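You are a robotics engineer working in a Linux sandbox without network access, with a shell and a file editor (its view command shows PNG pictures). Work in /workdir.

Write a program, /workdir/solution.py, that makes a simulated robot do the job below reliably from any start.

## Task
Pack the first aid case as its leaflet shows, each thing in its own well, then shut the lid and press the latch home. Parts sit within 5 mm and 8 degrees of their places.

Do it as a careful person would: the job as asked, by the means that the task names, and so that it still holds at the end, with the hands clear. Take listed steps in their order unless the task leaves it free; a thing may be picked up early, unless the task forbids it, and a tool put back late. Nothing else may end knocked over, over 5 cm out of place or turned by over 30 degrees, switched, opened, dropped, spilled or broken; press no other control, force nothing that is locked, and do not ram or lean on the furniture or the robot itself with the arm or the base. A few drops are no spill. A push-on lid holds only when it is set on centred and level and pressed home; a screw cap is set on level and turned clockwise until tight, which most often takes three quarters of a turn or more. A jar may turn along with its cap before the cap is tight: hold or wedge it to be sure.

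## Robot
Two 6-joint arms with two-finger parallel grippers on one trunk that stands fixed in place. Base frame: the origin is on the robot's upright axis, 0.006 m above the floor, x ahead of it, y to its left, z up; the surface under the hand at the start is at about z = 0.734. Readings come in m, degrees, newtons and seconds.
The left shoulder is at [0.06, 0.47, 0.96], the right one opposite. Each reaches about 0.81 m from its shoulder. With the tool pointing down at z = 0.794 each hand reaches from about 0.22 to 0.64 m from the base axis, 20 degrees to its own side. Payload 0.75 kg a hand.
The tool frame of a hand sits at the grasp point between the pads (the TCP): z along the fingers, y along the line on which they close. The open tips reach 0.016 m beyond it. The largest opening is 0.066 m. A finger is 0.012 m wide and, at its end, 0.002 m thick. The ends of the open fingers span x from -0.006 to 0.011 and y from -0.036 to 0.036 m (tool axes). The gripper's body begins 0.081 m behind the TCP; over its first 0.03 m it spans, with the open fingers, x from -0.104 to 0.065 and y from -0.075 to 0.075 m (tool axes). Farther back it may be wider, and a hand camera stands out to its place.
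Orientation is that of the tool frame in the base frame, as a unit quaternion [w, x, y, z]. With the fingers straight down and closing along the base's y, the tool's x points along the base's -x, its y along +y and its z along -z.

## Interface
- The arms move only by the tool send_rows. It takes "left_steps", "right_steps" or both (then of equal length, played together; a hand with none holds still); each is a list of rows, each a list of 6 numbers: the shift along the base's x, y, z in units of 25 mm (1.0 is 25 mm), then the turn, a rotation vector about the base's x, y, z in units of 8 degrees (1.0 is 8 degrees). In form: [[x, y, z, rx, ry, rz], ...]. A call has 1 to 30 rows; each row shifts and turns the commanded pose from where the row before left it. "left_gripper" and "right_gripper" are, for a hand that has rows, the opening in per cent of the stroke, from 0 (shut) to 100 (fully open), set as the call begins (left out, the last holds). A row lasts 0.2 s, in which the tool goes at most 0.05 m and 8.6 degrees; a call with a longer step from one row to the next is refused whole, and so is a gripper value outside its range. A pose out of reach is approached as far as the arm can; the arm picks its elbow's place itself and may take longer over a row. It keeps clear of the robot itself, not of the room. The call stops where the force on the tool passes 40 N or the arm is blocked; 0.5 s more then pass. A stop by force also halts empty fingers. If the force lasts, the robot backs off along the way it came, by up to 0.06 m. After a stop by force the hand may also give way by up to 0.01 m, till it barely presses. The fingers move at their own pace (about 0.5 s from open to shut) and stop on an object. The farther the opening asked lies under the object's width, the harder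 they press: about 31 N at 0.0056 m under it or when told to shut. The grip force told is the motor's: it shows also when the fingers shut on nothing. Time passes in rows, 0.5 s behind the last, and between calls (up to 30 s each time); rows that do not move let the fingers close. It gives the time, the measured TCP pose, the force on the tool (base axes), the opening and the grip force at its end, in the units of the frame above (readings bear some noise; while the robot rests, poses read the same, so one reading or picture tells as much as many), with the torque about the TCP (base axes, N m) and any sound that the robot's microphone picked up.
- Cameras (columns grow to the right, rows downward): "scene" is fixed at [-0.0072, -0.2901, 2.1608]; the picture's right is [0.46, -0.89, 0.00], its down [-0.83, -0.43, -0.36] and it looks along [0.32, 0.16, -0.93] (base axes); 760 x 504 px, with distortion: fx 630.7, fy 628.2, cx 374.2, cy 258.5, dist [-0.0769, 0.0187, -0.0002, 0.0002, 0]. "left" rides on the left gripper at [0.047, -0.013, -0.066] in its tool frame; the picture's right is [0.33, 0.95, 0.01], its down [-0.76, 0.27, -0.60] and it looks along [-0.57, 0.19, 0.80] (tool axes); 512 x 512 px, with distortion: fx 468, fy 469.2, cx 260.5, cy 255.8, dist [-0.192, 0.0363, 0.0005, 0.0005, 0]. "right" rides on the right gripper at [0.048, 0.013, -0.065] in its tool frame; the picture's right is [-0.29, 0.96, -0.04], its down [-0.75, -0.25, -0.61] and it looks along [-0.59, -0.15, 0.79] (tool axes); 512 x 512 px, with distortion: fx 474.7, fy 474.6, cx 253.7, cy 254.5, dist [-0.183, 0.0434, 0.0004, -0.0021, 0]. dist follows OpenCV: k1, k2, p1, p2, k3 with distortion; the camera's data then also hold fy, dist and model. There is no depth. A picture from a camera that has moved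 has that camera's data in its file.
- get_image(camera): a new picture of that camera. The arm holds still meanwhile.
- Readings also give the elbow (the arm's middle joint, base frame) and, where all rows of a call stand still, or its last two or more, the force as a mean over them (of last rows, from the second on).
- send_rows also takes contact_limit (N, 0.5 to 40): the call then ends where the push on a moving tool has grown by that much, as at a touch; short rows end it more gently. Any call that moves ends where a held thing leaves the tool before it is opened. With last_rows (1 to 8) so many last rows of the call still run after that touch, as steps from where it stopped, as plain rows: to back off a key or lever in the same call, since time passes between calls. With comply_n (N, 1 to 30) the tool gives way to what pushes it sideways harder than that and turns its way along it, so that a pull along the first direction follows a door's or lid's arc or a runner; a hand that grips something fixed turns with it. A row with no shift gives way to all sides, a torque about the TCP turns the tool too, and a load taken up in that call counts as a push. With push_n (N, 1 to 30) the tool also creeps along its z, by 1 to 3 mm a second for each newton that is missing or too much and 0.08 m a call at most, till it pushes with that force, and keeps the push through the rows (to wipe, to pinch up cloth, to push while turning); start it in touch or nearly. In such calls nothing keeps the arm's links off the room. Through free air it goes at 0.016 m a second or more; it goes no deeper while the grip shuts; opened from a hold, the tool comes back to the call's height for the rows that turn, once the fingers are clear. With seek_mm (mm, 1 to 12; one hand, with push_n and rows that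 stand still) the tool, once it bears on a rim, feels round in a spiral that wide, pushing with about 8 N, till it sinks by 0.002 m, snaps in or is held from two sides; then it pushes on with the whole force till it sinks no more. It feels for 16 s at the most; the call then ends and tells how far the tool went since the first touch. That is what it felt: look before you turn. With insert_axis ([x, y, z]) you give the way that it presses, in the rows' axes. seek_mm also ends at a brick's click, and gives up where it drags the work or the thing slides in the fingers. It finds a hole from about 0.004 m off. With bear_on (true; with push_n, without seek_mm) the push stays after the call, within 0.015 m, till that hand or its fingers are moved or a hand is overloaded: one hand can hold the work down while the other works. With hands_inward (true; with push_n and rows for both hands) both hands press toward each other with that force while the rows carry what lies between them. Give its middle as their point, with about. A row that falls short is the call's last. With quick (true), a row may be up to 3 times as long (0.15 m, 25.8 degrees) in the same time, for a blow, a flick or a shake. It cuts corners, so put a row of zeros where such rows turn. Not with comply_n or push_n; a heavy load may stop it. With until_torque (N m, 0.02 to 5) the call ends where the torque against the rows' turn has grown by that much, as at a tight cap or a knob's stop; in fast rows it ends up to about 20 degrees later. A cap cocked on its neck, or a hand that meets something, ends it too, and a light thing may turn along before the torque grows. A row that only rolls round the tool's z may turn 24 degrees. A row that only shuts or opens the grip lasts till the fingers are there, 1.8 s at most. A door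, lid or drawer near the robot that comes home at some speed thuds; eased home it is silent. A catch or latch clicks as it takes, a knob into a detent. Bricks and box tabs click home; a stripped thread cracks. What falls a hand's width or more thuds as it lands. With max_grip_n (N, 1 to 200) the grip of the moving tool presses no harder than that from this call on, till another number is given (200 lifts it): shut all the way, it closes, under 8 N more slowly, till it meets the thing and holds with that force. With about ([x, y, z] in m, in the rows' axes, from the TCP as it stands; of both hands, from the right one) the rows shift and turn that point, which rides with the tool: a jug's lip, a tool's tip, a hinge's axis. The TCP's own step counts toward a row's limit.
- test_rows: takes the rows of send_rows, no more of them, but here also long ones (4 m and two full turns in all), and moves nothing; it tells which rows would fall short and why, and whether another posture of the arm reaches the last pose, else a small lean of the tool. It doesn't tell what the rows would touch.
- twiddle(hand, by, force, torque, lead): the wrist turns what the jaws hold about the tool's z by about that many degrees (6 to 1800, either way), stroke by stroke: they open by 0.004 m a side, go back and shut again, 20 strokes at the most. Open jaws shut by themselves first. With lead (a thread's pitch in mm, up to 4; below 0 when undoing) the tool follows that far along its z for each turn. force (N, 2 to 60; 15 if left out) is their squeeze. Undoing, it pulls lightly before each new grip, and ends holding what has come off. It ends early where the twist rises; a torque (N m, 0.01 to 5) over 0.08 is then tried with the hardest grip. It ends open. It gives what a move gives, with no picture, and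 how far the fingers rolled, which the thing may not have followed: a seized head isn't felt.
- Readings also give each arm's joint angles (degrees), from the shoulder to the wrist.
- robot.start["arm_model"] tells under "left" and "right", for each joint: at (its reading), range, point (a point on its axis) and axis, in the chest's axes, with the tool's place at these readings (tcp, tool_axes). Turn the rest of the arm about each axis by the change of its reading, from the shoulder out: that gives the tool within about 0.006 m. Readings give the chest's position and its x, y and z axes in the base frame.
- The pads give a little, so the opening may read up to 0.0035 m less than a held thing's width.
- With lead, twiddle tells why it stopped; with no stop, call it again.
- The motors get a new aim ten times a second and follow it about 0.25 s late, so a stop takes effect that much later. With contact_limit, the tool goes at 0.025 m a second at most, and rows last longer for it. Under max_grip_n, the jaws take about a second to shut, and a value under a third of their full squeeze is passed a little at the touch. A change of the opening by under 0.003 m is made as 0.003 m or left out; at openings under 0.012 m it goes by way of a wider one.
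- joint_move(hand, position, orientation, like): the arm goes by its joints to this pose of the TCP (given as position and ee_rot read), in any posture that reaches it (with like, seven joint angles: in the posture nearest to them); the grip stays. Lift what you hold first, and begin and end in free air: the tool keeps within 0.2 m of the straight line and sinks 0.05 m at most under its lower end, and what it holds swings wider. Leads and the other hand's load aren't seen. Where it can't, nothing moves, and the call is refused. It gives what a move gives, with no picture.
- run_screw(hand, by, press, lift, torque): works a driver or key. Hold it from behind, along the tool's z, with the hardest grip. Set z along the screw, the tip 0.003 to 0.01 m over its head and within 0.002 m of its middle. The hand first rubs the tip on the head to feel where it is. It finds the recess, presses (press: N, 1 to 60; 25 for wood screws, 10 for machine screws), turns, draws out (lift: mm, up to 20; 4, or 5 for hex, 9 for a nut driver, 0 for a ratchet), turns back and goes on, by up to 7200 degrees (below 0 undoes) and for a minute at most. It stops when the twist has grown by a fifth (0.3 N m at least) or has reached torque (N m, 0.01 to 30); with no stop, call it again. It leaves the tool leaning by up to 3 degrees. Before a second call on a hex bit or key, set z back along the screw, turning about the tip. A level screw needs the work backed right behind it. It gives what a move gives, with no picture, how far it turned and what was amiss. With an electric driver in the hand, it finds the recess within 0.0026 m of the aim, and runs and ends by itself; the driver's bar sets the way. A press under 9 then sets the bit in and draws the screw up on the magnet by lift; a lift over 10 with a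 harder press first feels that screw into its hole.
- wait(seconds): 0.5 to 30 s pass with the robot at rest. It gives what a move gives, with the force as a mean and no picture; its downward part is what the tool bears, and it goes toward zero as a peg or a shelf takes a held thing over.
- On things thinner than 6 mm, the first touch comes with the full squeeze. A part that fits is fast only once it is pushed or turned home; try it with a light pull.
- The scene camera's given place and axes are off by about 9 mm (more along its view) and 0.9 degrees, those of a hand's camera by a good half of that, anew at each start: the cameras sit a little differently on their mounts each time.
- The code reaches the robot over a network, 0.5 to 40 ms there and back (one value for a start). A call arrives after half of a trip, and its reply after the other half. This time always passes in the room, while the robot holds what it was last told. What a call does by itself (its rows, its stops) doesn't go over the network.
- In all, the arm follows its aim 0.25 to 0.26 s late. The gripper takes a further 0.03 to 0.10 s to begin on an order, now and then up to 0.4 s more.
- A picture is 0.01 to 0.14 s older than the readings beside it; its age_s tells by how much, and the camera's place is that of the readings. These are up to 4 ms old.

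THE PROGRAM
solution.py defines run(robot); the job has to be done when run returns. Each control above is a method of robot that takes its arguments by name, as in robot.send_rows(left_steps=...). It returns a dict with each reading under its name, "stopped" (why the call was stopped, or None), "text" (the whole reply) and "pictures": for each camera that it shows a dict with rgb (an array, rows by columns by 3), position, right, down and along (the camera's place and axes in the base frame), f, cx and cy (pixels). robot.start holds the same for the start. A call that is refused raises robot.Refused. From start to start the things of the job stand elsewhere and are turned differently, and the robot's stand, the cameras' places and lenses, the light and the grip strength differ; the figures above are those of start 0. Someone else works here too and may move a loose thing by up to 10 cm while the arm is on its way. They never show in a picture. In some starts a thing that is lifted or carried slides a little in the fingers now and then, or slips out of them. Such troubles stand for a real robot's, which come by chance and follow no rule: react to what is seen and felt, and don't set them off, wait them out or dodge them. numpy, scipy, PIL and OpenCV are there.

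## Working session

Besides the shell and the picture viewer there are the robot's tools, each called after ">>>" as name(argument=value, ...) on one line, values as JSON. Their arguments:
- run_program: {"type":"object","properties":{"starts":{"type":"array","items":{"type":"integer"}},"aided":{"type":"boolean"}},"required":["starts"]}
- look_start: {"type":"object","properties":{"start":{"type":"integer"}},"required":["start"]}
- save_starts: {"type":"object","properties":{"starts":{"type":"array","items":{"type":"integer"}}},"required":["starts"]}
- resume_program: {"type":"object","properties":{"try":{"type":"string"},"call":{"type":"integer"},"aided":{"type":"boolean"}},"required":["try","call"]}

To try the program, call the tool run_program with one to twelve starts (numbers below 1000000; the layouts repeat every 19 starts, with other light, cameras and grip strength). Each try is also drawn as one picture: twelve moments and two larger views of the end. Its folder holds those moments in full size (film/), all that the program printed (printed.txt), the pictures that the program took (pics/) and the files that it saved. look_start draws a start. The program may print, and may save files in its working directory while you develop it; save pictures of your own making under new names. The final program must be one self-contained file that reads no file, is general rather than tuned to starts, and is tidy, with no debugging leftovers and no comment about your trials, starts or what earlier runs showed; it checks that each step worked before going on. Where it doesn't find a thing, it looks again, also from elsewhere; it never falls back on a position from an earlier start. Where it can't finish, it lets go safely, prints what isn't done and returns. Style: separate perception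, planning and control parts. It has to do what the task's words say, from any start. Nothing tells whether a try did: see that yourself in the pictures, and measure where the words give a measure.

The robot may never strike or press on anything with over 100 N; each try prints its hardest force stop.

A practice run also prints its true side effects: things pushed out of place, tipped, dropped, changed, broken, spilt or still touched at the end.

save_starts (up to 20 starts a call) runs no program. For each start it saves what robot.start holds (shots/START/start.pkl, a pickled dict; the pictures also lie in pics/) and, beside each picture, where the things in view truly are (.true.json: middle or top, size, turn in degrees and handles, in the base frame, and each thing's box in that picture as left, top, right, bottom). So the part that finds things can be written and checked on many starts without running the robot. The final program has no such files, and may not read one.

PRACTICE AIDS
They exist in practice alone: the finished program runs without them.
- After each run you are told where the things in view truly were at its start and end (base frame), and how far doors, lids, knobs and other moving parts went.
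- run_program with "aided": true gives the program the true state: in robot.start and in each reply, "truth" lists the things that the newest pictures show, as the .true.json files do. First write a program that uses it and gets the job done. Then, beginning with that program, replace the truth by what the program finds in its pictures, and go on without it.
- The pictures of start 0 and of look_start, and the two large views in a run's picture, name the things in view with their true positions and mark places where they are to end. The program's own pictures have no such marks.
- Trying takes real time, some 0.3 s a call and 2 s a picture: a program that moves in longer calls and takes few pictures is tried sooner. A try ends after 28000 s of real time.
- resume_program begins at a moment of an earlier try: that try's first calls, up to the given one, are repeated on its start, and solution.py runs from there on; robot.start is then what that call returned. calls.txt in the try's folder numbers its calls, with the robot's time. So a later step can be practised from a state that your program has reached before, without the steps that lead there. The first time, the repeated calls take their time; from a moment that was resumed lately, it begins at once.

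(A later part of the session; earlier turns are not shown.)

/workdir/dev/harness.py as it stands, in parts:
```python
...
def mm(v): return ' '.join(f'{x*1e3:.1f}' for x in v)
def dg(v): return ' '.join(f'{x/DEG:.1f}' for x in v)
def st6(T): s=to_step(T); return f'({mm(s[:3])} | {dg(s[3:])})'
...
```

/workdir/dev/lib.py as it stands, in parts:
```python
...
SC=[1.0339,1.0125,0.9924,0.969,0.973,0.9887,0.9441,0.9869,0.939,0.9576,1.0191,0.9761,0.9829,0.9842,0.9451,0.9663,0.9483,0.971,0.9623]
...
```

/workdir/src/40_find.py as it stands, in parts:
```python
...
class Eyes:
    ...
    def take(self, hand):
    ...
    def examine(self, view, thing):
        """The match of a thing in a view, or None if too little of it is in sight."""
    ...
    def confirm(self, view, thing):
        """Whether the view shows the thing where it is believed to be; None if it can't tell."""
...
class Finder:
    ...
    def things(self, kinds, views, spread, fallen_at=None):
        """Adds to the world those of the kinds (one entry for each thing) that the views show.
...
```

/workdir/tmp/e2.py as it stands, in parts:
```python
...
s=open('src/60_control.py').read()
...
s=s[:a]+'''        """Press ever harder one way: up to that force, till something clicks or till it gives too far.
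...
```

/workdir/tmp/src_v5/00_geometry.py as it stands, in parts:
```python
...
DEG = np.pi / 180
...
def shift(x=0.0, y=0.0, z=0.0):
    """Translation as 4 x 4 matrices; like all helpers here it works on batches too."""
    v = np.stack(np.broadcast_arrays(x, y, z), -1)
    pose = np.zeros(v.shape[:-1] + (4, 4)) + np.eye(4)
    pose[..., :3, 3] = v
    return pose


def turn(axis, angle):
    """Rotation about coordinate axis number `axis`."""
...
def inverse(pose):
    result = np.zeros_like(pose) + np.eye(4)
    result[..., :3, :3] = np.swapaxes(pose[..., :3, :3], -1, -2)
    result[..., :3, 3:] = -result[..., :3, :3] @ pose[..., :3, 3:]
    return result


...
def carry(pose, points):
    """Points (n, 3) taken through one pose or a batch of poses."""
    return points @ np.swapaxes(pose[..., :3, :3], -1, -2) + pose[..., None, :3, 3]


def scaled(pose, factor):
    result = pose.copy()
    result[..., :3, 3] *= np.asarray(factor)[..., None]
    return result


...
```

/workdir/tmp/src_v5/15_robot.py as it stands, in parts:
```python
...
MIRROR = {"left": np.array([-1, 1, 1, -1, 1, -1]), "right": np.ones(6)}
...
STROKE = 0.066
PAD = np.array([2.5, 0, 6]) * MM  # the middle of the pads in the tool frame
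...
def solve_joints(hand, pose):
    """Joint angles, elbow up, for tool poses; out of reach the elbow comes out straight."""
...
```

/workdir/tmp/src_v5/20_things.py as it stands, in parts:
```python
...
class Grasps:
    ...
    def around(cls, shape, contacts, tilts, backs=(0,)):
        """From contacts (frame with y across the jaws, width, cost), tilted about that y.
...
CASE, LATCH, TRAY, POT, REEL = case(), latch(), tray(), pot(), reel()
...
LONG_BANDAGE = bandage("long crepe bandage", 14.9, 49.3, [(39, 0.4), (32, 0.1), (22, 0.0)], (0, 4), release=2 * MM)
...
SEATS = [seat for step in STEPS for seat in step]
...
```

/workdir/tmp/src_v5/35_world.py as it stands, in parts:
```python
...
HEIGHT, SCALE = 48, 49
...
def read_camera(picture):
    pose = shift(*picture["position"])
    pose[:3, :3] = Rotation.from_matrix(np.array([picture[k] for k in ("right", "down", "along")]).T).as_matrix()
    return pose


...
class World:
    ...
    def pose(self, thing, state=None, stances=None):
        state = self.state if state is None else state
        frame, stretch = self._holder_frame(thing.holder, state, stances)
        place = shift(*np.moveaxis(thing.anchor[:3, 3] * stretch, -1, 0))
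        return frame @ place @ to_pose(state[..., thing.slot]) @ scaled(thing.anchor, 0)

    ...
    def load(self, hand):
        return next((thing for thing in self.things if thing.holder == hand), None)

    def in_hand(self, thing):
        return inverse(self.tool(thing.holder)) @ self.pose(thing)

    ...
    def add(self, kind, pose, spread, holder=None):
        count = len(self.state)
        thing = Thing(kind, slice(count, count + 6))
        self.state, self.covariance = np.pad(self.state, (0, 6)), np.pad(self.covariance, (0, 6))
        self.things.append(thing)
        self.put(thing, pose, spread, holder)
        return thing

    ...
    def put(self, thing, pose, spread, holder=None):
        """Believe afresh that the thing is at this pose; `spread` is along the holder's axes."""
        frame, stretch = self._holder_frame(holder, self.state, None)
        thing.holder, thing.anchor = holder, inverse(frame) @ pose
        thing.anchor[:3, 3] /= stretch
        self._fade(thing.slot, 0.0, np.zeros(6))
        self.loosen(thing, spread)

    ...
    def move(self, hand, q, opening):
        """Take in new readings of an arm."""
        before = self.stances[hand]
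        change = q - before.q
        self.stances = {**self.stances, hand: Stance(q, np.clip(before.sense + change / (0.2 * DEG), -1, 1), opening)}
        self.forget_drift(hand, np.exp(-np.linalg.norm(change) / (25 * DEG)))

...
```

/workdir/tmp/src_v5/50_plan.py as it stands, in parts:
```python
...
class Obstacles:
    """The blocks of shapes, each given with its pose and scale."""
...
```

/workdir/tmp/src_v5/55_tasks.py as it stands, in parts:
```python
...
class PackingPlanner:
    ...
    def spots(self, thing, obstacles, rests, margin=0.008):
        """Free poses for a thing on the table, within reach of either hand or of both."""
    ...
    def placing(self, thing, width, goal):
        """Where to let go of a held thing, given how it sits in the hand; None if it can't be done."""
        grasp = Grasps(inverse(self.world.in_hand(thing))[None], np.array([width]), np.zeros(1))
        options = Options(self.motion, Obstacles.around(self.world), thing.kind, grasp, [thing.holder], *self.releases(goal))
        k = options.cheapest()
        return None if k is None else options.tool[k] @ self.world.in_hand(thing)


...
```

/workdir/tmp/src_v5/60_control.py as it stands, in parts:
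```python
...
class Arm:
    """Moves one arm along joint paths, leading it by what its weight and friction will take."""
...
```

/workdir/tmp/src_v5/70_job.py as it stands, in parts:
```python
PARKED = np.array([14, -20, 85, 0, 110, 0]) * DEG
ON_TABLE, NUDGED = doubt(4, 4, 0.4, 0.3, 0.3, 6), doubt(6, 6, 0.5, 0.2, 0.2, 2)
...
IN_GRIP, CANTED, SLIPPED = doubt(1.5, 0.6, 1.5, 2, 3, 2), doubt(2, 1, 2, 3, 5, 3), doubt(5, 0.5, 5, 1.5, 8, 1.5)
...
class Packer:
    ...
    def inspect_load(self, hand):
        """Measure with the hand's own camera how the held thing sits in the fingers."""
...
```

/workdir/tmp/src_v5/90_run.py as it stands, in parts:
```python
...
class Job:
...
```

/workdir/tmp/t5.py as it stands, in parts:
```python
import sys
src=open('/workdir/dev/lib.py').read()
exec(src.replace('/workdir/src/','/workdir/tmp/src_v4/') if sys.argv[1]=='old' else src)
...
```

View /workdir/tmp/show.png

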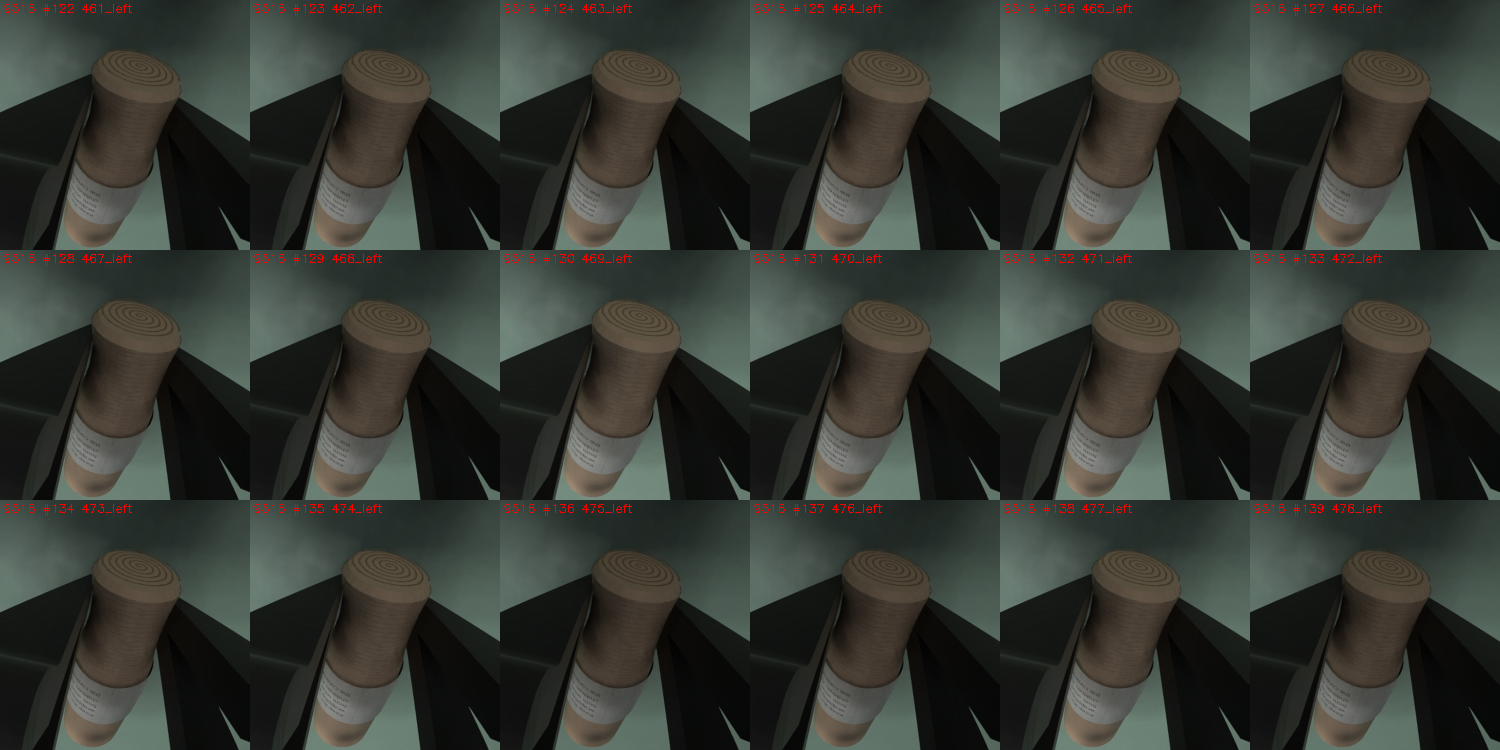

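```bash
cd /workdir; sed -n 1,330p src/55_tasks.py
```

```text
PICK_PLAY = 12 * MM  # how much wider than a thing the jaws open around it
CASE_SPAN = 0.13  # from the case's middle to where it bears on the table
WEDGED = 5 * MM  # a wall that keeps the jaws farther apart than this stands aslant between them
SET_DOWN, SKEWED, SLIDE, FAILED, HOPELESS = 4.0, 7.0, 7.0, 6.0, 30.0  # costs, against about 1 for an easy hold


@dataclass
class Move:
    """One pick and place."""
    thing: Thing
    hand: str
    grip: np.ndarray  # the tool's pose in the thing's frame
    held: np.ndarray  # the same once the jaws have squared the thing up
    width: float
    goal: object  # a seat, or a pose on the table
    cost: float
    nudged: tuple = ()  # neighbours that the fingers may push aside


def risk(cost):
    """One hard move is worse than several fairly easy ones."""
    return cost + cost ** 2 / 12


def tool_choices(kind, grasps, poses):
    """Pose number, grasp number, tool pose and awkwardness of every hold that points downward."""
    frames = poses[:, None] @ kind.symmetry
    rise, cant = (frames[..., 2, :3] @ grasps.poses[:, :3, axis].T for axis in (2, 1))
    index = pose, twin, grasp = np.nonzero((rise < -0.15) & (np.abs(cant) < kind.cant))
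    return pose, grasp, frames[pose, twin] @ grasps.poses[grasp], 10 * cant[index] ** 2 + 1 + rise[index]


class Options:
    """All ways for the hands to hold a thing at some poses; clearances are checked on demand."""

    def __init__(self, motion, obstacles, kind, grasps, hands, poses, costs, plays):
        self.motion, self.obstacles, self.kind, self.poses = motion, obstacles, kind, poses
        pose, grasp, tool, cost = tool_choices(kind, grasps, poses)
        parts = []
        for hand in hands:
            wrist = tool[:, :3, 3] - WRIST * tool[:, :3, 2]
            k = np.flatnonzero(np.linalg.norm(wrist - SHOULDER[hand], axis=1) < 0.605)
            q, raised = solve_joints(hand, tool[k]), solve_joints(hand, shift(z=0.045) @ tool[k])
            glance = np.arccos(-tool[k, 2, :3] @ motion.world.mount(hand)[:3, 2])
            total = (np.maximum(motion.strain(hand, q), motion.strain(hand, raised)) + 0.8 * glance ** 2
                     + cost[k] + costs[pose[k]] + grasps.costs[grasp[k]] / 2)
            good = np.isfinite(total) & (np.abs(raised - q).max(1) < 40 * DEG)
            parts.append((k[good], np.full(good.sum(), HANDS.index(hand)), q[good], total[good]))
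        k, self.hand, self.q, self.cost = (np.concatenate(column) for column in zip(*parts))
        self.pose, self.tool, self.width = pose[k], tool[k], grasps.widths[grasp[k]]
        self.hold, self.holds = 2 * grasp[k] + self.hand, 2 * len(grasps.poses)
        self.opening = np.minimum(self.width + plays[self.pose], STROKE)
        self.checked = np.zeros(len(k), bool)

    def check(self, ranking, count=300):
        """Add the cost of clearance to the best-ranked options that lack it."""
        waiting = np.flatnonzero(~self.checked & np.isfinite(ranking))
        picks = waiting[np.argsort(ranking[waiting])[:count + self.checked.sum() // 4]]
        for hand, width, opening in set(zip(self.hand[picks], self.width[picks], self.opening[picks])):
            part = picks[(self.hand[picks] == hand) & (self.width[picks] == width) & (self.opening[picks] == opening)]
            closing = [] if self.kind is CASE else np.arange(width + 5 * MM, opening, 6 * MM)
            swept = [finger_points(side, gap, [12, -6, -24]) for side in (-1, 1) for gap in closing]
            body = Body(self.motion.world, HANDS[hand], opening, np.reshape(swept, (-1, 3)) if swept else None)
            self.cost[part] += tightness(self.obstacles.clearance(body, self.q[part]))
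        self.checked[picks] = True

    def straddle(self, among, pose):
        """Strike off those of these options whose open fingers would come down on the thing at a pose."""
        tips = np.reshape([finger_points(side, STROKE, np.arange(-40, 17, 8)) for side in (-1, 1)], (-1, 3))
        tips, blocks = carry(inverse(pose) @ self.tool[among], tips), self.kind.shape.blocks
        gap = block_distance(tips[:, :, None] - blocks[:, :3], blocks[:, 3:]).min((1, 2), initial=1)
        self.cost[among] += np.where(gap > 5 * MM, 0, np.inf)

    def usable(self, k):
        """Is there a way out with the thing? If not, the option is struck off."""
        world = self.motion.world
        load = carry(inverse(self.tool[k]) @ self.poses[self.pose[k]], thin_out(self.kind.shape.skin, 150) * world.scale)
        if self.motion.way_out(Body(world, HANDS[self.hand[k]], self.width[k], load), self.obstacles, self.tool[k]) is None:
            self.cost[k] = np.inf
        return np.isfinite(self.cost[k])

    def cheapest(self, among=True):
        for _ in range(60):
            ranking = np.where(among, self.cost, np.inf)
            if not np.isfinite(ranking).any():
                break
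            k = ranking.argmin()
            if not self.checked[k]:
                self.check(ranking)
            elif self.usable(k):
                return k
        return None

    def chain(self, starts, goals):
        """First pick, first place and cost of the cheapest moves from one of the starts to a goal."""
        for _ in range(80):
            table = np.full((len(self.poses), self.holds), np.inf)
            np.minimum.at(table, (self.pose, self.hold), self.cost)
            come, come_holding = self._spread(table, starts)
            go, go_holding = self._spread(table, goals)
            picking = come[self.pose] + self.cost + go_holding[self.hold]
            placing = come_holding[self.hold] + self.cost + go[self.pose]
            ranking = np.minimum(picking, placing)
            if not np.isfinite(ranking).any():
                break
            if not self.checked[ranking < ranking.min() + 1e-6].all():
                self.check(ranking)
                continue
            pick = np.where(starts[self.pose], picking, np.inf).argmin()
            place = np.where((self.hold == self.hold[pick]) & ~starts[self.pose], placing, np.inf).argmin()
            if self.usable(pick) and self.usable(place):
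                return pick, place, picking[pick]
        return None

    @staticmethod
    def _spread(table, ends):
        """Least cost between the ends and each pose, and between them and each hold."""
        poses = np.where(ends, 0, np.inf)
        for _ in range(3):
            holds = (poses[:, None] + table).min(0)
            poses = np.minimum(poses, (holds + table).min(1) + SET_DOWN)
        return poses, (poses[:, None] + table).min(0)


class PackingPlanner:
    """Decides which hand takes which thing how, and where it puts it."""

    def __init__(self, world, motion):
        self.world, self.motion = world, motion

    def options(self, kind, obstacles, poses, costs=0.0, plays=PICK_PLAY):
        grasps = Grasps(scaled(kind.grasps.poses, self.world.scale), kind.grasps.widths * self.world.scale, kind.grasps.costs)
        blank = np.zeros(len(poses))
        return Options(self.motion, obstacles, kind, grasps, HANDS, np.array(poses), costs + blank, plays + blank)

    def releases(self, goal):
        """The poses at which a thing may be let go for a goal, with their costs and plays."""
        if not isinstance(goal, Seat):
            poses = goal.reshape(-1, 4, 4)
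            return poses, np.zeros(len(poses)), np.full(len(poses), PICK_PLAY)
        poses, costs = goal.releases()
        return self.world.holder_pose(goal) @ scaled(poses, self.world.scale), costs, np.full(len(costs), goal.kind.release)

    def spots(self, thing, obstacles, rests, margin=0.008):
        """Free poses for a thing on the table, within reach of either hand or of both."""
        world, kind = self.world, thing.kind
        grid = np.mgrid[-0.31:0.2:0.015, -0.55:0.5:0.015, 0:1].reshape(3, -1).T
        places = carry(shift(z=world.table) @ world.desk, grid)
        low, high = (obstacles.room(places + height * Z) for height in (0.02, 0.11))
        low = np.minimum(low, DESK[0] + grid[:, 0] + 0.01) - np.sort(kind.shape.half)[1]
        free = np.where(low > margin, np.minimum(low, 0.06) / 0.06 + np.minimum(high, 0.12) / 0.24, -np.inf)
        spans = [np.linalg.norm((places - SHOULDER[hand])[:, :2], axis=1) for hand in HANDS]
        left, right = (np.maximum(np.abs(span - 0.42) - 0.12, 0) ** 2 / 0.12 ** 2 for span in spans)
        chosen = []
        for stretch, count in ((left + right, 5), (left + 0.04 * right, 2), (right + 0.04 * left, 2)):
            for _ in range(count):
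                chosen.append(places[np.argmax(free - stretch)])
                free[np.linalg.norm(places - chosen[-1], axis=1) < 0.05] = -np.inf
        poses = []
        for rest in rests:
            turned = turn(2, np.arange(0, 361, 30) * DEG) @ scaled(rest, world.scale)
            period = next(k for k in range(1, len(turned)) if twist(kind, rest, turned[k]) < DEG)
            poses += [shift(*place) @ pose for place in chosen for pose in turned[:period]]
        points = carry(np.array(poses), np.vstack([kind.shape.corners, kind.shape.skin[:32]]) * world.scale)
        on_desk = np.all(np.abs(carry(inverse(world.desk), points)[..., :2]) < DESK - 0.01, (1, 2))
        return np.array(poses)[on_desk & (obstacles.room(points).min(1) > margin)]

    def skews(self, thing):
        """Poses into which the closing jaws would turn a thing that they can't meet squarely."""
        kind, here = thing.kind, self.world.pose(thing)
        upright, top = abs(here[2, 2]) > 0.7, shift(z=kind.shape.half[2] - 0.01)
        if kind is TRAY or (kind.round and upright):
            return []
        return [shift(*here[:3, 3]) @ turn(2, spin * DEG) @ scaled(here, 0) @ top @ turn(1, lean * DEG) @ inverse(top)
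                for spin in (0, -25, 25) for lean in (0, -22, 22)[:1 + 2 * upright]][1:]

    def _move(self, thing, skews, stops, goals, seat=None, nudged=()):
        """The first move of the best chain, by way of any stops, to one of the goals."""
        poses, costs, plays = goals
        here = self.world.pose(thing)
        role = np.repeat(range(4), (1, len(skews), len(stops), len(poses)))
        options = self.options(thing.kind, Obstacles.around(self.world, [thing, *nudged]), [here, *skews, *stops, *poses],
                               np.r_[np.where(role == 1, SKEWED, 0)[role < 3], costs],
                               np.r_[np.where(role == 1, STROKE, PICK_PLAY)[role < 3], plays])
        options.straddle(role[options.pose] == 1, here)
        for tool in thing.tried:
            options.cost += FAILED * (role[options.pose] < 2) * np.exp(-3 * np.sum((options.tool - tool) ** 2, (1, 2)))
        found = options.chain(role < 2, role == 3)
        if found is None:
            return None
        pick, place, cost = found
        start, end = options.pose[[pick, place]]
        return Move(thing, HANDS[options.hand[pick]], *inverse(options.poses[[0, start]]) @ options.tool[pick],
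                    options.width[pick], seat if seat and role[end] == 3 else options.poses[end], cost, nudged)

    def towards(self, thing, seat, nudged=()):
        """The next move that brings a thing nearer to its seat, or None."""
        move = self._move(thing, [], [], self.releases(seat), seat, nudged)
        for rests, enough in ((thing.kind.rests[:1], 12), (thing.kind.rests, HOPELESS))[:2 - thing.kind.soft]:
            if move and move.cost < enough:
                break
            stops = self.spots(thing, Obstacles.around(self.world, [thing]), rests)
            move = self._move(thing, self.skews(thing), stops, self.releases(seat), seat, nudged) or move
        return move

    def aside(self, thing, reserved):
        """A move of a thing to a spot away from the reserved shapes, where it can be taken up again."""
        obstacles = Obstacles.around(self.world, [thing], extra=reserved)
        poses = self.spots(thing, obstacles, thing.kind.rests[:1], 0.031)
        if not len(poses):
            return None
        later, costs = self.options(thing.kind, obstacles, poses), np.full(len(poses), np.inf)
        later.check(later.cost + self.motion.random.uniform(0, 3, len(later.cost)), 3000)
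        far = int(self.world.pose(self.world.first(CASE))[1, 3] > 0)
        np.minimum.at(costs, later.pose[later.checked], (later.cost + (later.hand == far))[later.checked])
        return self._move(thing, self.skews(thing), [], (poses, costs, np.full(len(poses), PICK_PLAY)))

    def pairs(self):
        """The empty seats of the leaflet's first unfinished step, each with the things that fit it."""
        world = self.world
        step = next(step for step in STEPS if not all(world.filled(seat) for seat in step))
        return {seat: [thing for thing in world.all(seat.kind) if not thing.seat] for seat in step if not world.filled(seat)}

    def packing_move(self):
        for seat, things in self.pairs().items():
            moves = [move for thing in things if (move := self.towards(thing, seat))]
            if moves:
                return min(moves, key=lambda move: move.cost)
        return None

    def freeing_move(self):
        """A move that frees a hemmed-in thing from its neighbour, or None."""
        world = self.world
        for seat, things in self.pairs().items():
            for thing in things:
                gaps = {other: np.linalg.norm(world.points(thing)[:, None] - world.points(other), axis=-1).min()
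                        for other in world.loose() if other is not thing}
                near = sorted(gaps, key=gaps.get)[:3]
                for count, other in enumerate(near, 1):
                    move = self.towards(thing, seat, near[:count])
                    if move:
                        reserved = [(HAND, world.pose(thing) @ move.grip, 1)]
                        move = self.aside(other, reserved) or (move if gaps[other] < 0.02 else None)
                    if move:
                        return move
        return None

    def centring_move(self, thing):
        """If a thing lies too far from the middle of its well: how to take it by its ends, in its holder's frame."""
        world, seat, kind = self.world, thing.seat, thing.kind
        here, ideal = world.pose(thing), world.seat_pose(seat)
        places = (ideal, world.within(CASE, TRAY_SEAT.pose @ seat.pose)) if seat.ends else ()  # the tray has play too
        if all(np.linalg.norm((here - place)[:2, 3]) < 4 * MM and twist(kind, here, place) < 6 * DEG for place in places):
            return None
        tilts = np.arange(-55, 56, 5) * DEG
        tips = shift(*np.array(seat.foot[:2]) * MM, (seat.ends + 5 * np.abs(np.sin(tilts))) * MM) @ turn(1, tilts) @ DOWN
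        holds, width = scaled(inverse(seat.pose) @ tips, world.scale) @ shift(*-TIP), 2 * kind.shape.half[2] * world.scale
        grasps = Grasps(holds, np.full(len(holds), width), 4 * np.abs(tilts))
        options = Options(self.motion, Obstacles.around(world, [thing, thing.holder]), kind, grasps, HANDS, *self.releases(ideal))
        if (k := options.cheapest()) is None:
            return None
        tools = np.array([shift(*(here - ideal)[:2, 3]) @ options.tool[k], options.tool[k]])
        return Move(thing.holder, HANDS[options.hand[k]], *inverse(world.pose(thing.holder)) @ tools,
                    width, seat, options.cost[k])

    def placing(self, thing, width, goal):
        """Where to let go of a held thing, given how it sits in the hand; None if it can't be done."""
        grasp = Grasps(inverse(self.world.in_hand(thing))[None], np.array([width]), np.zeros(1))
        options = Options(self.motion, Obstacles.around(self.world), thing.kind, grasp, [thing.holder], *self.releases(goal))
        k = options.cheapest()
        return None if k is None else options.tool[k] @ self.world.in_hand(thing)


class CasePlanner:
    """Decides whether the case should be slid to where its wells and the things are easier to reach."""

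    def __init__(self, world, packing, closing):
        self.world, self.packing, self.closing = world, packing, closing
        self.wrists, self.facing = {}, None

    def _wrists(self, seat):
        """Places of the wrist in the case's frame from which a seat can be filled, with their costs."""
        if seat not in self.wrists:
            world, grasps = self.world, seat.kind.grasps
            grasps = Grasps(scaled(grasps.poses, world.scale), grasps.widths * world.scale, grasps.costs)
            poses, costs, _ = self.packing.releases(seat)
            placed = [(CASE.shape, world.within(CASE, np.eye(4)))] + world.covers()
            placed += [(other.kind.shape, world.seat_pose(other)) for other in SEATS[:SEATS.index(seat)]]
            obstacles = Obstacles([(shape, pose, world.scale) for shape, pose in placed])
            _, grasp, tool, _ = tool_choices(seat.kind, grasps, np.array(seat.kind.rests[:1]))
            picking = np.full(len(grasps.poses), np.inf)
            np.minimum.at(picking, grasp, (np.arccos(np.minimum(-tool[:, 2, 2], 1)) / (45 * DEG)) ** 4)
            pose, grasp, tool, cost = tool_choices(seat.kind, grasps, poses)
            cost = cost + costs[pose] + grasps.costs[grasp] + picking[grasp]
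            some = np.argsort(cost + self.packing.motion.random.uniform(0, 25, len(cost)))[:7000]
            tool, cost, widths = tool[some], cost[some], grasps.widths[grasp[some]]
            for width in np.unique(widths):
                body = Body(world, "left", width + seat.kind.release, limbs=False)
                cost[widths == width] += tightness(obstacles.clearance(body, tool[widths == width, None]))
            order = np.argsort(cost)[:np.isfinite(cost).sum()]
            wrists = (inverse(placed[0][1]) @ tool[order] @ shift(z=-WRIST))[:, :3, 3]
            keep = np.unique(np.round(wrists / 0.02), axis=0, return_index=True)[1]
            self.wrists[seat] = wrists[keep], cost[order][keep]
        return self.wrists[seat]

    @staticmethod
    def _reaching_costs(hand, poses, wrists, costs):
        """With the case at each of the poses, the cost of the best place for the wrist that is in reach."""
        span = np.linalg.norm(carry(poses, wrists) + 0.03 * Z - SHOULDER[hand], axis=-1)
        return (costs + np.exp(np.minimum(span - 0.588, 0.1) / 0.008)).min(1, initial=HOPELESS)

    def _placing_costs(self, thing, seat, poses):
        """Roughly what it would cost to fill a seat with the case at each of the poses."""
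        best = np.full(len(poses), HOPELESS)
        for hand in HANDS:
            fetch = np.linalg.norm((self.world.pose(thing)[:3, 3] - SHOULDER[hand])[:2])
            best = np.minimum(best, self._reaching_costs(hand, poses, *self._wrists(seat))
                              + SET_DOWN * np.clip((fetch - 0.62) / 0.1, 0, 1))
        return best

    def _closing_costs(self, poses):
        """Roughly what it would cost to hold the lid down and press the latch."""
        ways = unit(self.packing.motion.random.normal(size=(400, 3)))

        def touching(hand, point, push):
            good = ways[(ways @ push > 0.4) & (ways[:, 2] < 0)]
            return self._reaching_costs(hand, poses, point - (WRIST + TIP[2]) * good, 6 * (1 - good @ unit(push - 0.5 * Z)))

        return np.min([touching(hand, 0.09 * Z - 0.13 * Y, Y) + touching(other_hand(hand), 0.12 * Z, -Z) for hand in HANDS], 0)
```

```bash
cd /workdir; S=250 C=6 python3 dev/lastpics.py 091_start9516 -46 -22; tail -12 runs/091_start9516/calls.txt; sed -n 1,125p src/50_plan.py; grep -n "cant" src/20_things.py; sed -n 192,203p src/20_things.py
```

```text
424 1110.2 s get_image
425 1110.5 s get_image
426 1110.8 s get_image
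427 1111.2 s get_image
428 1111.5 s get_image
429 1111.8 s get_image
430 1112.1 s get_image
431 1113.5 s send_rows
432 1114.4 s send_rows
433 1115.8 s send_rows
434 1118.0 s send_rows
435 1123.7 s send_rows
# ==================================================================================================
# Planning
# ==================================================================================================

FAR = 0.022  # clearances beyond this count as all the same
BIG = 3000
ROOM = (Shape().block((-BIG, BIG), (-BIG, BIG), (-BIG, 0)).block((345, BIG), (-BIG, BIG), (-BIG, BIG))
        .block((-BIG, BIG), (-BIG, -595), (-BIG, BIG)).block((-120, 350), (610, BIG), (0, 25))
        .block((130, 350), (610, BIG), (0, 220)))  # the table, its two walls, the next bench with its gear
STAND = Shape().block((-400, 185), (-600, 600), (0, 835)).block((-60, 60), (-60, 60), (0, 2200))
HAND = Shape().block((-106, 75), (-76, 76), (-215, -60)).block((-30, 33), (-62, 62), (-60, 16))
PALM_SPHERES = spheres_in(PALM, 11 * MM) + [0, 0, 0, 2 * MM]
LIMB_SPHERES = {link: spheres_in(shape, 40 * MM) for link, shape in LIMBS.items()}


def other_hand(hand):
    return HANDS[hand == "left"]


def travel(a, b):
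    """Roughly how far the farthest-moving part of an arm goes between two postures."""
    return np.linalg.norm((a - b) * [0.6, 0.6, 0.42, 0.2, 0.22, 0.11], axis=-1)


def tightness(gap):
    return np.where(gap > 0, 8 * np.exp(-np.abs(gap) / 0.003), np.inf)


class Body:
    """An arm, with what it holds, as small clusters of spheres on its links."""

    SIZE = 24

    def __init__(self, world, hand, opening, load=None, limbs=True):
        fingers = [finger_points(side, opening, np.arange(16, -73, -4.4)) for side in (-1, 1)]
        lens = np.r_[world.mount(hand)[:3, 3] + [3 * MM, 0, -13 * MM], 21 * MM]
        groups = [(5, np.pad(np.reshape(fingers, (-1, 3)), ((0, 0), (0, 1)))), (5, np.vstack([PALM_SPHERES, lens]))]
        if limbs:
            groups += LIMB_SPHERES.items()
        if load is not None:
            groups.append((5, np.pad(load, ((0, 0), (0, 1)))))
        clusters = [(link, cluster) for link, spheres in groups for cluster in self._split(spheres)]
        self.hand, self.links = hand, np.array([link for link, _ in clusters])
        self.spheres = np.array([cluster for _, cluster in clusters], np.float32)
        centres = self.spheres[..., :3]
        self.middles = (centres.max(1) + centres.min(1)) / 2
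        self.reaches = (np.linalg.norm(centres - self.middles[:, None], axis=-1) + self.spheres[..., 3]).max(1)

    @classmethod
    def now(cls, world, hand):
        thing = world.load(hand)
        return cls(world, hand, world.stances[hand].opening, thing and world.points(thing, world.in_hand(thing)))

    def _split(self, spheres):
        if len(spheres) <= self.SIZE:
            return [np.resize(spheres, (self.SIZE, 4))]
        order = np.argsort(spheres[:, np.ptp(spheres[:, :3], axis=0).argmax()])
        return [cluster for half in np.array_split(spheres[order], 2) for cluster in self._split(half)]


class Obstacles:
    """The blocks of shapes, each given with its pose and scale."""

    def __init__(self, placed):
        self.to_local = np.concatenate([inverse(pose @ shift(*shape.blocks[:, :3].T * scale))
                                        for shape, pose, scale in placed]).astype(np.float32)
        self.sizes = np.vstack([shape.blocks[:, 3:] * scale for shape, _, scale in placed]).astype(np.float32)

    @classmethod
    def around(cls, world, without=(), arm=None, rises=(0.0,), extra=()):
        """The room and the things in it; also an arm, as it stands and as it may rise or sink."""
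        placed = [(thing.kind.shape, world.pose(thing)) for thing in world.things
                  if thing not in without and (thing.holder not in HANDS or thing.holder == arm)]
        if world.first(CASE) not in without:
            placed += [cover for cover in world.covers() + world.ghosts if cover[0] not in without]
        placed = [(ROOM, shift(z=world.table) @ world.desk, 1), (STAND, np.eye(4), 1), *extra,
                  *((shape, pose, world.scale) for shape, pose in placed)]
        if world.leaflet:
            placed.append((*world.leaflet, 1))
        if world.unknown:
            placed.append((Shape().block((230, 950), (-900, 650), (0, world.unknown / MM)), shift(z=world.table), 1))
        if arm:
            frames = link_frames(arm, world.joints(arm))
            placed += [(shape, shift(z=rise) @ frames[link], 1) for link, shape in {**LIMBS, 5: HAND}.items() for rise in rises]
        return cls(placed)

    def distances(self, points):
        """From each point to each block."""
        local = points.astype(np.float32) @ self.to_local[:, :3, :3].reshape(-1, 3).T
        return block_distance(local.reshape(points.shape[:-1] + (-1, 3)) + self.to_local[:, :3, 3], self.sizes)

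    def room(self, points):
        """From each point to the nearest obstacle other than the table, which comes first."""
        return self.distances(points)[..., 1:].min(-1)

    def clearance(self, body, postures):
        """The body's least distance from the obstacles, for rows of joint angles or of link frames."""
        result = np.full(len(postures), FAR)
        for first in range(0, len(postures), 100):
            part = postures[first:first + 100]
            frames = link_frames(body.hand, part) if part.ndim == 2 else np.broadcast_to(part, (len(part), 6, 4, 4))
            frames = frames.astype(np.float32)[:, body.links]
            rough = self.distances(carry(frames, body.middles[:, None])[:, :, 0]) - body.reaches[:, None]
            row, cluster, block = np.nonzero(rough < FAR)
            spheres = body.spheres[cluster]
            local = carry(self.to_local[block] @ frames[row, cluster], spheres[..., :3])
            gaps = block_distance(local, self.sizes[block, None]) - spheres[..., 3]
            np.minimum.at(result, first + row, gaps.min(1, initial=FAR))
        return result


class MotionPlanner:
    """Postures and ways for one arm at a time."""

    def __init__(self, world):
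        self.world = world
        self.random = np.random.default_rng(0)

    def strain(self, hand, q):
        """How close joint angles come to the ends of their ranges; infinite if the arm can't take them."""
        read = q - self.world.zero(hand)
        slack = np.minimum(read - LOWEST, HIGHEST - read) / (np.array([3, 3, 9, 3, 6, 3]) * DEG)
        return np.where((slack.min(-1) > 0) & (shoulder_gap(q) > 0.2), 2 * np.exp(-np.maximum(slack, 0)).sum(-1), np.inf)

    def reaches(self, hand, tools):
58:    cant: float = 0.4  # how far off level the jaws may close on it
178:    contacts = [(frame @ turn(0, cant * DEG) @ turn(2, flip), WALL + 0.3 * abs(cant) + (cant / 11) ** 2, cost + 0.1 * abs(cant))
179:                for frame, cost in contacts for flip in (0, np.pi) for cant in range(-42, 43, 14)]
180:    return Kind("first aid case", shape.finish(), [shift(z=2.5 * MM)], squeeze=200.0, cant=0.7,
    return Kind("latch", shape.finish())


FLOOR, LEDGE, RIM = 4.0, 61.6, 93.05
HINGE, LATCH_PIVOT = shift(0, 83.6 * MM, 95.5 * MM), shift(0, -169.3 * MM, 10.8 * MM)
LID = (Shape().box((-133, 133), (-165, -2.5), (-2.5, 41), WHITE).block((-56, 56), (-54, -35), (41, 56))
       .block((-56, -36), (-92, -35), (41, 56)).block((36, 56), (-92, -35), (41, 56)).finish())
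LATCH_EDGE = np.array([0, -5.8, -34]) * MM  # where the latch is pressed
CASE_BULK = Shape().box((-133, 133), (-88, 88), (-2, RIM), WHITE).finish()
CASE, LATCH, TRAY, POT, REEL = case(), latch(), tray(), pot(), reel()
WHITE_CARTON = carton("white dressing carton", (45.4, 108.5, 35.5), WHITE, [(0.24, 0.42, 0.78), (0.38, -0.1, 0.26)], -1)
PURPLE_CARTON = carton("purple lozenge carton", (29.6, 51.3, 49.3), PURPLE, [(0.56, 0.39, 0.64), (0.8, -0.02, 0.22)], 1)
```

View /workdir/tmp/show.png

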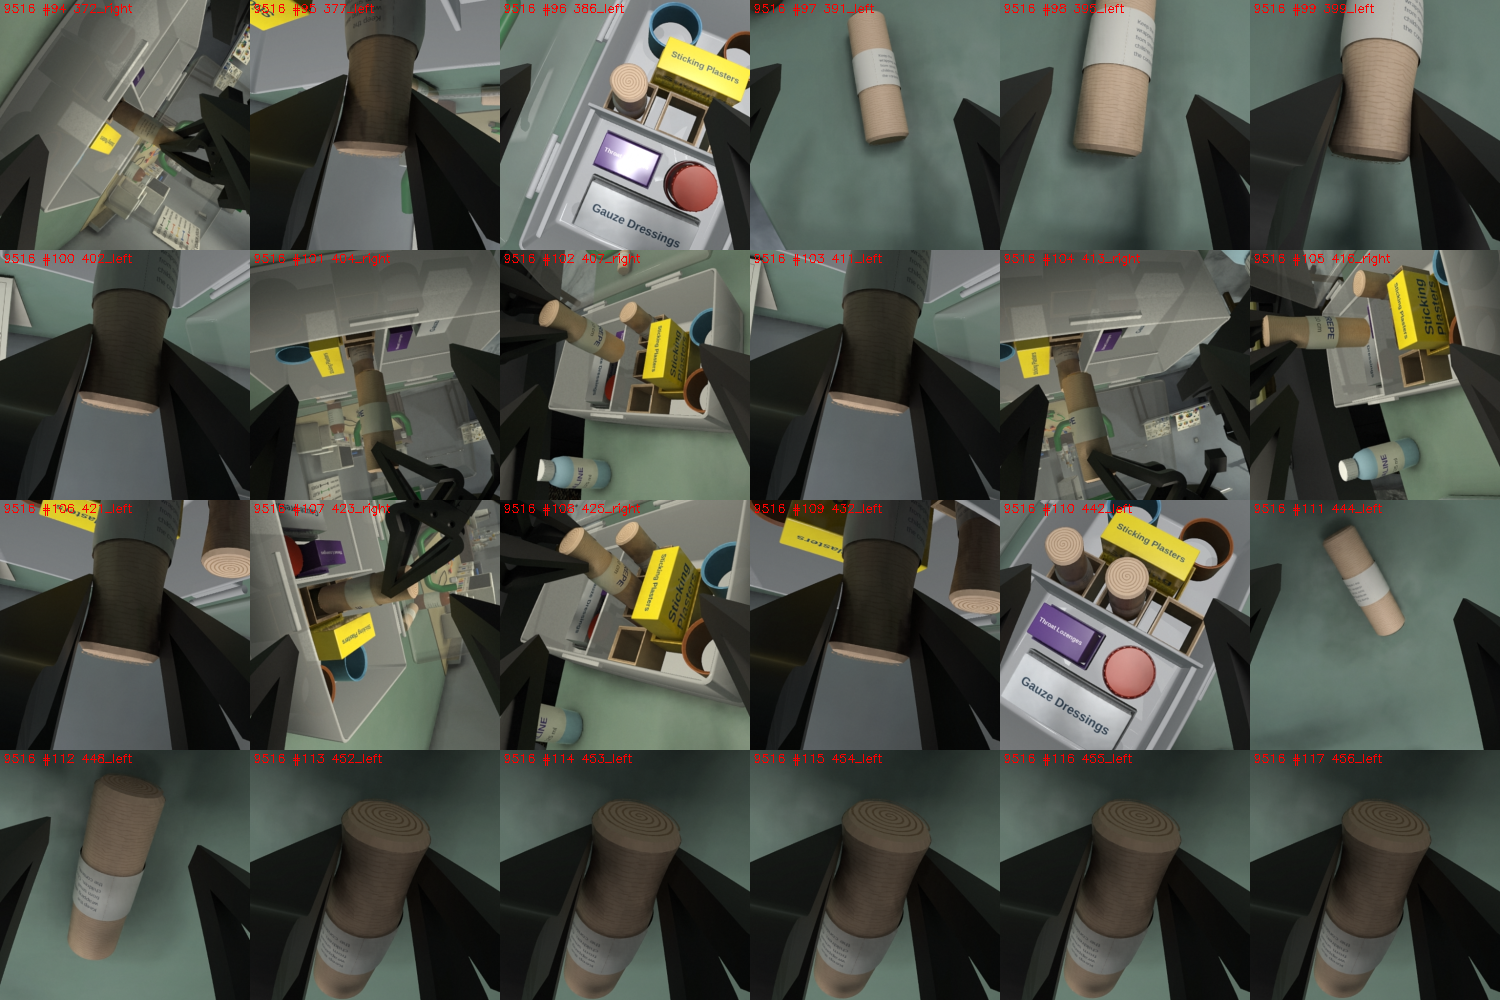

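>>> save_starts(starts=[9516])

```text
shots/9516: start.pkl, pics/000_scene.true.json, pics/000_right.true.json, pics/000_left.true.json
```

```bash
cd /workdir; sed -n 1,298p src/35_world.py | grep -n "def \|^class " ; sed -n '/def looks/,/^$/p;/def match/,/^$/p;/def absorb/,/^$/p;/def put/,/^$/p' src/35_world.py; sed -n 203,222p src/20_things.py; sed -n 12,36p src/20_things.py; sed -n 248,266p src/20_things.py
```

```text
2:class Thing:
13:class Stance:
21:class View:
27:    def cells(self, points):
42:def doubt(x, y, z, about_x, about_y, about_z):
46:def read_tool(reply, hand):
52:def read_camera(picture):
58:def read_joints(reply, hand):
63:class World:
66:    def __init__(self, start):
84:    def table(self):
88:    def scale(self):
91:    def all(self, kind):
94:    def first(self, kind):
97:    def looks(self, kind):
100:    def zero(self, hand):
103:    def joints(self, hand, state=None, stances=None):
107:    def tool(self, hand, state=None, stances=None):
110:    def mount(self, hand, state=None):
113:    def camera(self, view, state=None):
116:    def pose(self, thing, state=None, stances=None):
122:    def _holder_frame(self, holder, state, stances):
131:    def frame(self, holder):
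134:    def within(self, kind, pose):
138:    def holder_pose(self, seat):
144:    def seat_pose(self, seat):
147:    def filled(self, seat):
150:    def loose(self):
153:    def contents(self, holder):
157:    def load(self, hand):
160:    def in_hand(self, thing):
163:    def points(self, thing, pose=None, most=150):
166:    def covers(self):
172:    def over_desk(self, points):
180:    def solids(self, camera, without=(), stances=None):
188:    def add(self, kind, pose, spread, holder=None):
197:    def supposing(self):
208:    def uncertainty(self, quantity):
214:    def missing(self):
220:    def put(self, thing, pose, spread, holder=None):
228:    def loosen(self, thing, spread):
235:    def _fade(self, slot, kept, spread):
241:    def move(self, hand, q, opening):
248:    def forget_drift(self, hand, kept=0.0):
251:    def seen_from(self, view, thing, state=None):
256:    def _linearise(self, view, thing, about, state):
261:    def match(self, view, thing):
270:    def absorb(self, view, thing, match):
283:def model_doubt(thing, pose):
    def looks(self, kind):
        return kind.dented if kind in self.squeezed else kind.shape

    def put(self, thing, pose, spread, holder=None):
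        """Believe afresh that the thing is at this pose; `spread` is along the holder's axes."""
        frame, stretch = self._holder_frame(holder, self.state, None)
        thing.holder, thing.anchor = holder, inverse(frame) @ pose
        thing.anchor[:3, 3] /= stretch
        self._fade(thing.slot, 0.0, np.zeros(6))
        self.loosen(thing, spread)

    def match(self, view, thing):
        """Fit the thing's model to the picture, within what is believed of its pose."""
        believed = self.seen_from(view, thing)
        slope = self._linearise(view, thing, believed, self.state)[1]
        spread = np.linalg.cholesky(slope @ self.covariance @ slope.T + model_doubt(thing, believed))
        camera = self.camera(view)
        return fit_pose(view.picture, self.looks(thing.kind), believed, spread,
                        self.solids(camera, [thing], view.stances), camera[2, :3])

    def absorb(self, view, thing, match):
        """Correct the state by a match."""
        damping = np.linalg.inv(np.eye(6) + match.normal @ model_doubt(thing, match.about))
        normal, pull, state = damping @ match.normal, damping @ match.pull, self.state
        for _ in range(3):
            step, slope = self._linearise(view, thing, match.about, state)
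            lever = self.covariance @ slope.T
            gain = lever @ np.linalg.inv(np.eye(6) + normal @ slope @ lever)
            state = self.state + gain @ (pull - normal @ (step + slope @ (self.state - state)))
        shrink = gain @ normal @ lever.T
        self.state, self.covariance = state, self.covariance - (shrink + shrink.T) / 2

PURPLE_CARTON = carton("purple lozenge carton", (29.6, 51.3, 49.3), PURPLE, [(0.56, 0.39, 0.64), (0.8, -0.02, 0.22)], 1)
YELLOW_CARTON = carton("yellow plaster carton", (29.6, 73.9, 76.9), YELLOW, [(0.8, 0.36, 0.62), (0.8, -0.08, 0.18)], -1,
                       vivid=0.4)
SALINE, ANTISEPTIC = bottle("small saline bottle", (150, 190, 225)), bottle("small antiseptic bottle", BROWN)
LONG_BANDAGE = bandage("long crepe bandage", 14.9, 49.3, [(39, 0.4), (32, 0.1), (22, 0.0)], (0, 4), release=2 * MM)
SHORT_BANDAGE = bandage("short crepe bandage", 13.9, 29.6, [(0, 0.0), (10, 12.0), (20, 16.0)], (5,), facets=180,
                        pinch=6 * MM, release=3.5 * MM)


@dataclass(eq=False)
class Seat:
    """Where a thing belongs in its holder, and the ways in which it may be let go there."""
    kind: Kind
    holder: Kind
    foot: tuple  # the middle of its underside
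    depth: float  # how far its well or peg guides it
    leans: tuple = ()  # degrees that it may still lean when let go
    gaps: tuple = (0,)  # how far above the bottom it may be let go
    fall: float = 0.1  # the cost of each mm of that
    rest: int = 0
        With `backs` the contact comes that much nearer to the fingertips than the pads' middle.
        """
        rows = [(frame @ turn(1, tilt * DEG) @ DOWN @ shift(*-PAD - back * MM * Z), width * MM, cost + 0.08 * back)
                for frame, width, cost in contacts for tilt in tilts for back in backs]
        poses, widths, costs = (np.array(column) for column in zip(*rows))
        points = carry(inverse(poses), shape.edges[::3, :3])
        behind = points[..., 2] < np.where(points[..., 0] > 0.03, -0.05, -0.064)
        clear = ~np.any(behind & (points[..., 0] < 0.07) & (points[..., 0] > -0.03), 1)
        for number in np.flatnonzero(clear):
            tips = [finger_points(side, widths[number] + 8 * MM, np.arange(-24, 17, 4)) for side in (-1, 1)]
            tips = carry(poses[number], np.reshape(tips, (-1, 3)))
            clear[number] = block_distance(tips[:, None] - shape.blocks[:, :3], shape.blocks[:, 3:]).min() > 3 * MM
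        return cls(poses[clear], widths[clear], costs[clear])

    def __add__(self, other):
        return Grasps(*map(np.concatenate, zip(vars(self).values(), vars(other).values())))


@dataclass
class Print:
    """A printed face: a grid of points on it, and whether ink makes each lighter (1) or darker (-1)."""
    normal: np.ndarray
    points: np.ndarray
    ink: np.ndarray

        return (np.array(column) for column in zip(*rows))


# The leaflet's steps in their order; within a step the order is free.
STEPS = (
    [Seat(WHITE_CARTON, CASE, (-91.8, 0, FLOOR), 14.7, (4, 8, 12), (0, 8, 17, 26, 35), proof=0.5),
     Seat(PURPLE_CARTON, CASE, (-36.6, 32.6, FLOOR), 14.7, (4, 8), (0, 8, 17, 26), proof=0.4),
     Seat(POT, CASE, (-36.6, -34.6, FLOOR), 14.7, (4, 8), (0, 8, 17, 26))],
    [Seat(YELLOW_CARTON, CASE, (57.3, 0, FLOOR), 33.6, (3,), (2, 10, 18), proof=0.38)],
    [Seat(LONG_BANDAGE, CASE, (16.75, y, FLOOR), 43.7, (), (5, 13, 24), rest=1, play=(2.2, 2.2, 1, 3, 3, 2))
     for y in (51.35, 0, -51.35)],
    [Seat(SALINE, CASE, (103.75, 39.5, FLOOR), 38.7, (), (1, 10)),
     Seat(ANTISEPTIC, CASE, (103.75, -39.5, FLOOR), 38.7, (), (1, 10))],
    [Seat(TRAY, CASE, (-69.2, 0, LEDGE), RIM - LEDGE, play=(1, 1, 0.7, 0.6, 0.6, 0.7), sidestep=-2, proof=0.58)],
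    [Seat(SHORT_BANDAGE, TRAY, (39.3, 0, 3), 24.6, (6,), (9, 12, 15, 18, 22, 26), fall=0.35, facing=np.pi / 2,
          play=(3, 3, 1, 1, 1, 4), ends=25.2),
     *(Seat(REEL, TRAY, (-19.7, y, 3), 18.1, (), (1, 6, 12), proof=0.35) for y in (37.6, -37.6))],
)
TRAY_SEAT = STEPS[4][0]
```

```bash
cd /workdir; sed -n 30,41p src/35_world.py; sed -n 63,90p src/35_world.py; grep -n "PAD" src/15_robot.py; cat > tmp/t6.py <<'E'
exec(open('/workdir/dev/lib.py').read())
D='091_start9516'; start=pickle.load(open('shots/9516/start.pkl','rb'))
class R:
    Refused=KeyError
    def __init__(s): s.start=start
    def get_image(s,camera):
        f=f'runs/{D}/pics/{s.n}_{camera}.png'; hand=camera
        d=json.load(open(f[:-3]+'json')); d['rgb']=cv2.imread(f)[...,::-1].copy()
        tool=read_camera(d)@inverse(w.mounts[hand]); q=solve_joints(hand,tool); w.move(hand,q,s.o)
        return {'pictures':{hand:d}}
r=R(); job=Job(r); w=job.world; E=job.packer.eyes; F=job.survey.finder; w.unknown=0; w.desk=shift(.57,-.12)
w.state[SCALE]=SC[16]-1+ (1-w.scale); w.state[HEIGHT if 'HEIGHT' in globals() else LEVEL]=.7375-w.table; print(w.scale,w.table)
w.add(CASE,shift(.399,-.006,w.table+.0025)@turn(2,-20*DEG),ON_TABLE); w.move('right',PARKED*MIRROR['right'],STROKE)
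r.n,r.o=444,STROKE; v=E.take('left'); t,=F.things([LONG_BANDAGE],[v],ON_TABLE); print(E.confirm(v,t),st6(w.pose(t)))
r.n,r.o=448,.052; v=E.take('left'); print(E.confirm(v,t),st6(w.pose(t)),st6(w.tool('left')))
P=w.pose(t); T=w.tool('left'); print('tilt',dg([np.arccos(-T[2,2])]),'roll in tool',mm((inverse(T)@P)[:3,3]),(inverse(T)@P)[:3,2])
g=LONG_BANDAGE.grasps; A=(P@LONG_BANDAGE.symmetry[:,None]@scaled(g.poses,w.scale)).reshape(-1,4,4); L=inverse(T)@A
k=np.argsort(np.linalg.norm(L[:,:2,3],axis=1)*20+np.linalg.norm(L[:,:3,:3]-np.eye(3),axis=(1,2)))[:3]
for i in k: print(st6(L[i]),mm((inverse(A[i])@P)[:3,3]),(inverse(A[i])@P)[:3,2])
H=inverse(A[k[0]])@P
r.n,r.o=452,.018; E.take('left'); w.put(t,w.tool('left')@H,2*IN_GRIP,'left'); Arm.holds=Arm.presses=lambda s:True
for r.n in range(452,460):
    job.packer.inspect_load('left'); H=w.in_hand(t); m=E.examine(E.take('left'),t)
    sp=job.planner.spots(t,Obstacles.around(w),t.kind.rests[:1])
    print(mm(H[:3,3]),H[:3,2],round(m.score,2),'pad in roll',mm(carry(inverse(H),PAD[None])[0]),[job.planner.placing(t,.0283,g) is not None for g in (SEATS[6],sp,shift(z=.004)@sp)])
E
python3 tmp/t6.py
```

```text
        return cells[..., 0], cells[..., 1]


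ARM_DOUBT = np.r_[np.array([1.5, 0.8, 0.8, 3.2, 1.5, 3.2]) * DEG,  # zero error of each joint
                  np.array([0.05, 0.05, 0.07, 0.15, 0.08, 0.15]) * DEG,  # its play
                  np.array([0.05, 0.05, 0.07, 0.12, 0.12, 0.15]) * DEG,  # its error of the moment
                  [4 * MM] * 3, [0.4 * DEG] * 3]  # the camera on its mount
ZERO, PLAY, DRIFT, MOUNT = ({hand: slice(24 * h + 6 * k, 24 * h + 6 * k + 6) for h, hand in enumerate(HANDS)}
                            for k in range(4))
HEIGHT, SCALE = 48, 49


class World:
    """A Kalman filter over the errors of arms and cameras, the table and the poses of all things."""

    def __init__(self, start):
        self.mounts = {hand: inverse(read_tool(start, hand)) @ read_camera(start["pictures"][hand]) for hand in HANDS}
        self.stances = {hand: Stance(read_joints(start, hand), np.zeros(6), start[f"{hand}_width"]) for hand in HANDS}
        self.lenses = {hand: Picture(start["pictures"][hand]) for hand in HANDS}
        for hand, lens in self.lenses.items():
            border = cv2.erode(lens.valid.astype(np.uint8), np.ones((41, 41)), borderValue=0)
            lens.valid = (border > 0) & ~lens.fingers(self.mounts[hand], STROKE, 20)
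        self.state = np.r_[np.zeros(48), 0.738, 0.98]
        self.covariance = np.diag(np.r_[ARM_DOUBT, ARM_DOUBT, 0.012, 0.04] ** 2)
        self.things = []
        self.lid, self.latch = 110 * DEG, 70 * DEG
        self.desk = shift(0.57, 0.02) @ turn(2, 4 * DEG)  # the middle of the table, at first with its walls as near as may be
        self.leaflet = None  # shape and pose
        self.ghosts = []  # shapes and poses of what may still be where it was
        self.squeezed = set()  # the kinds of things that the jaws have dented
        self.unknown = 0.3  # how tall the things on the table may be that are not found yet

    @property
    def table(self):
        return self.state[HEIGHT]

    @property
    def scale(self):
        return self.state[SCALE]

11:PAD = np.array([2.5, 0, 6]) * MM  # the middle of the pads in the tool frame
77:    rows = [np.c_[PAD[0] + k * half, side * (opening / 2 + face), np.asarray(heights) * MM]
-0.03169999999999995 -0.0004999999999999449Traceback (most recent call last):
  File "/workdir/tmp/t6.py", line 14, in <module>
    r.n,r.o=444,STROKE; v=E.take('left'); t,=F.things([LONG_BANDAGE],[v],ON_TABLE); print(E.confirm(v,t),st6(w.pose(t)))
                                          ^^
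ValueError: not enough values to unpack (expected 1, got 0)
```

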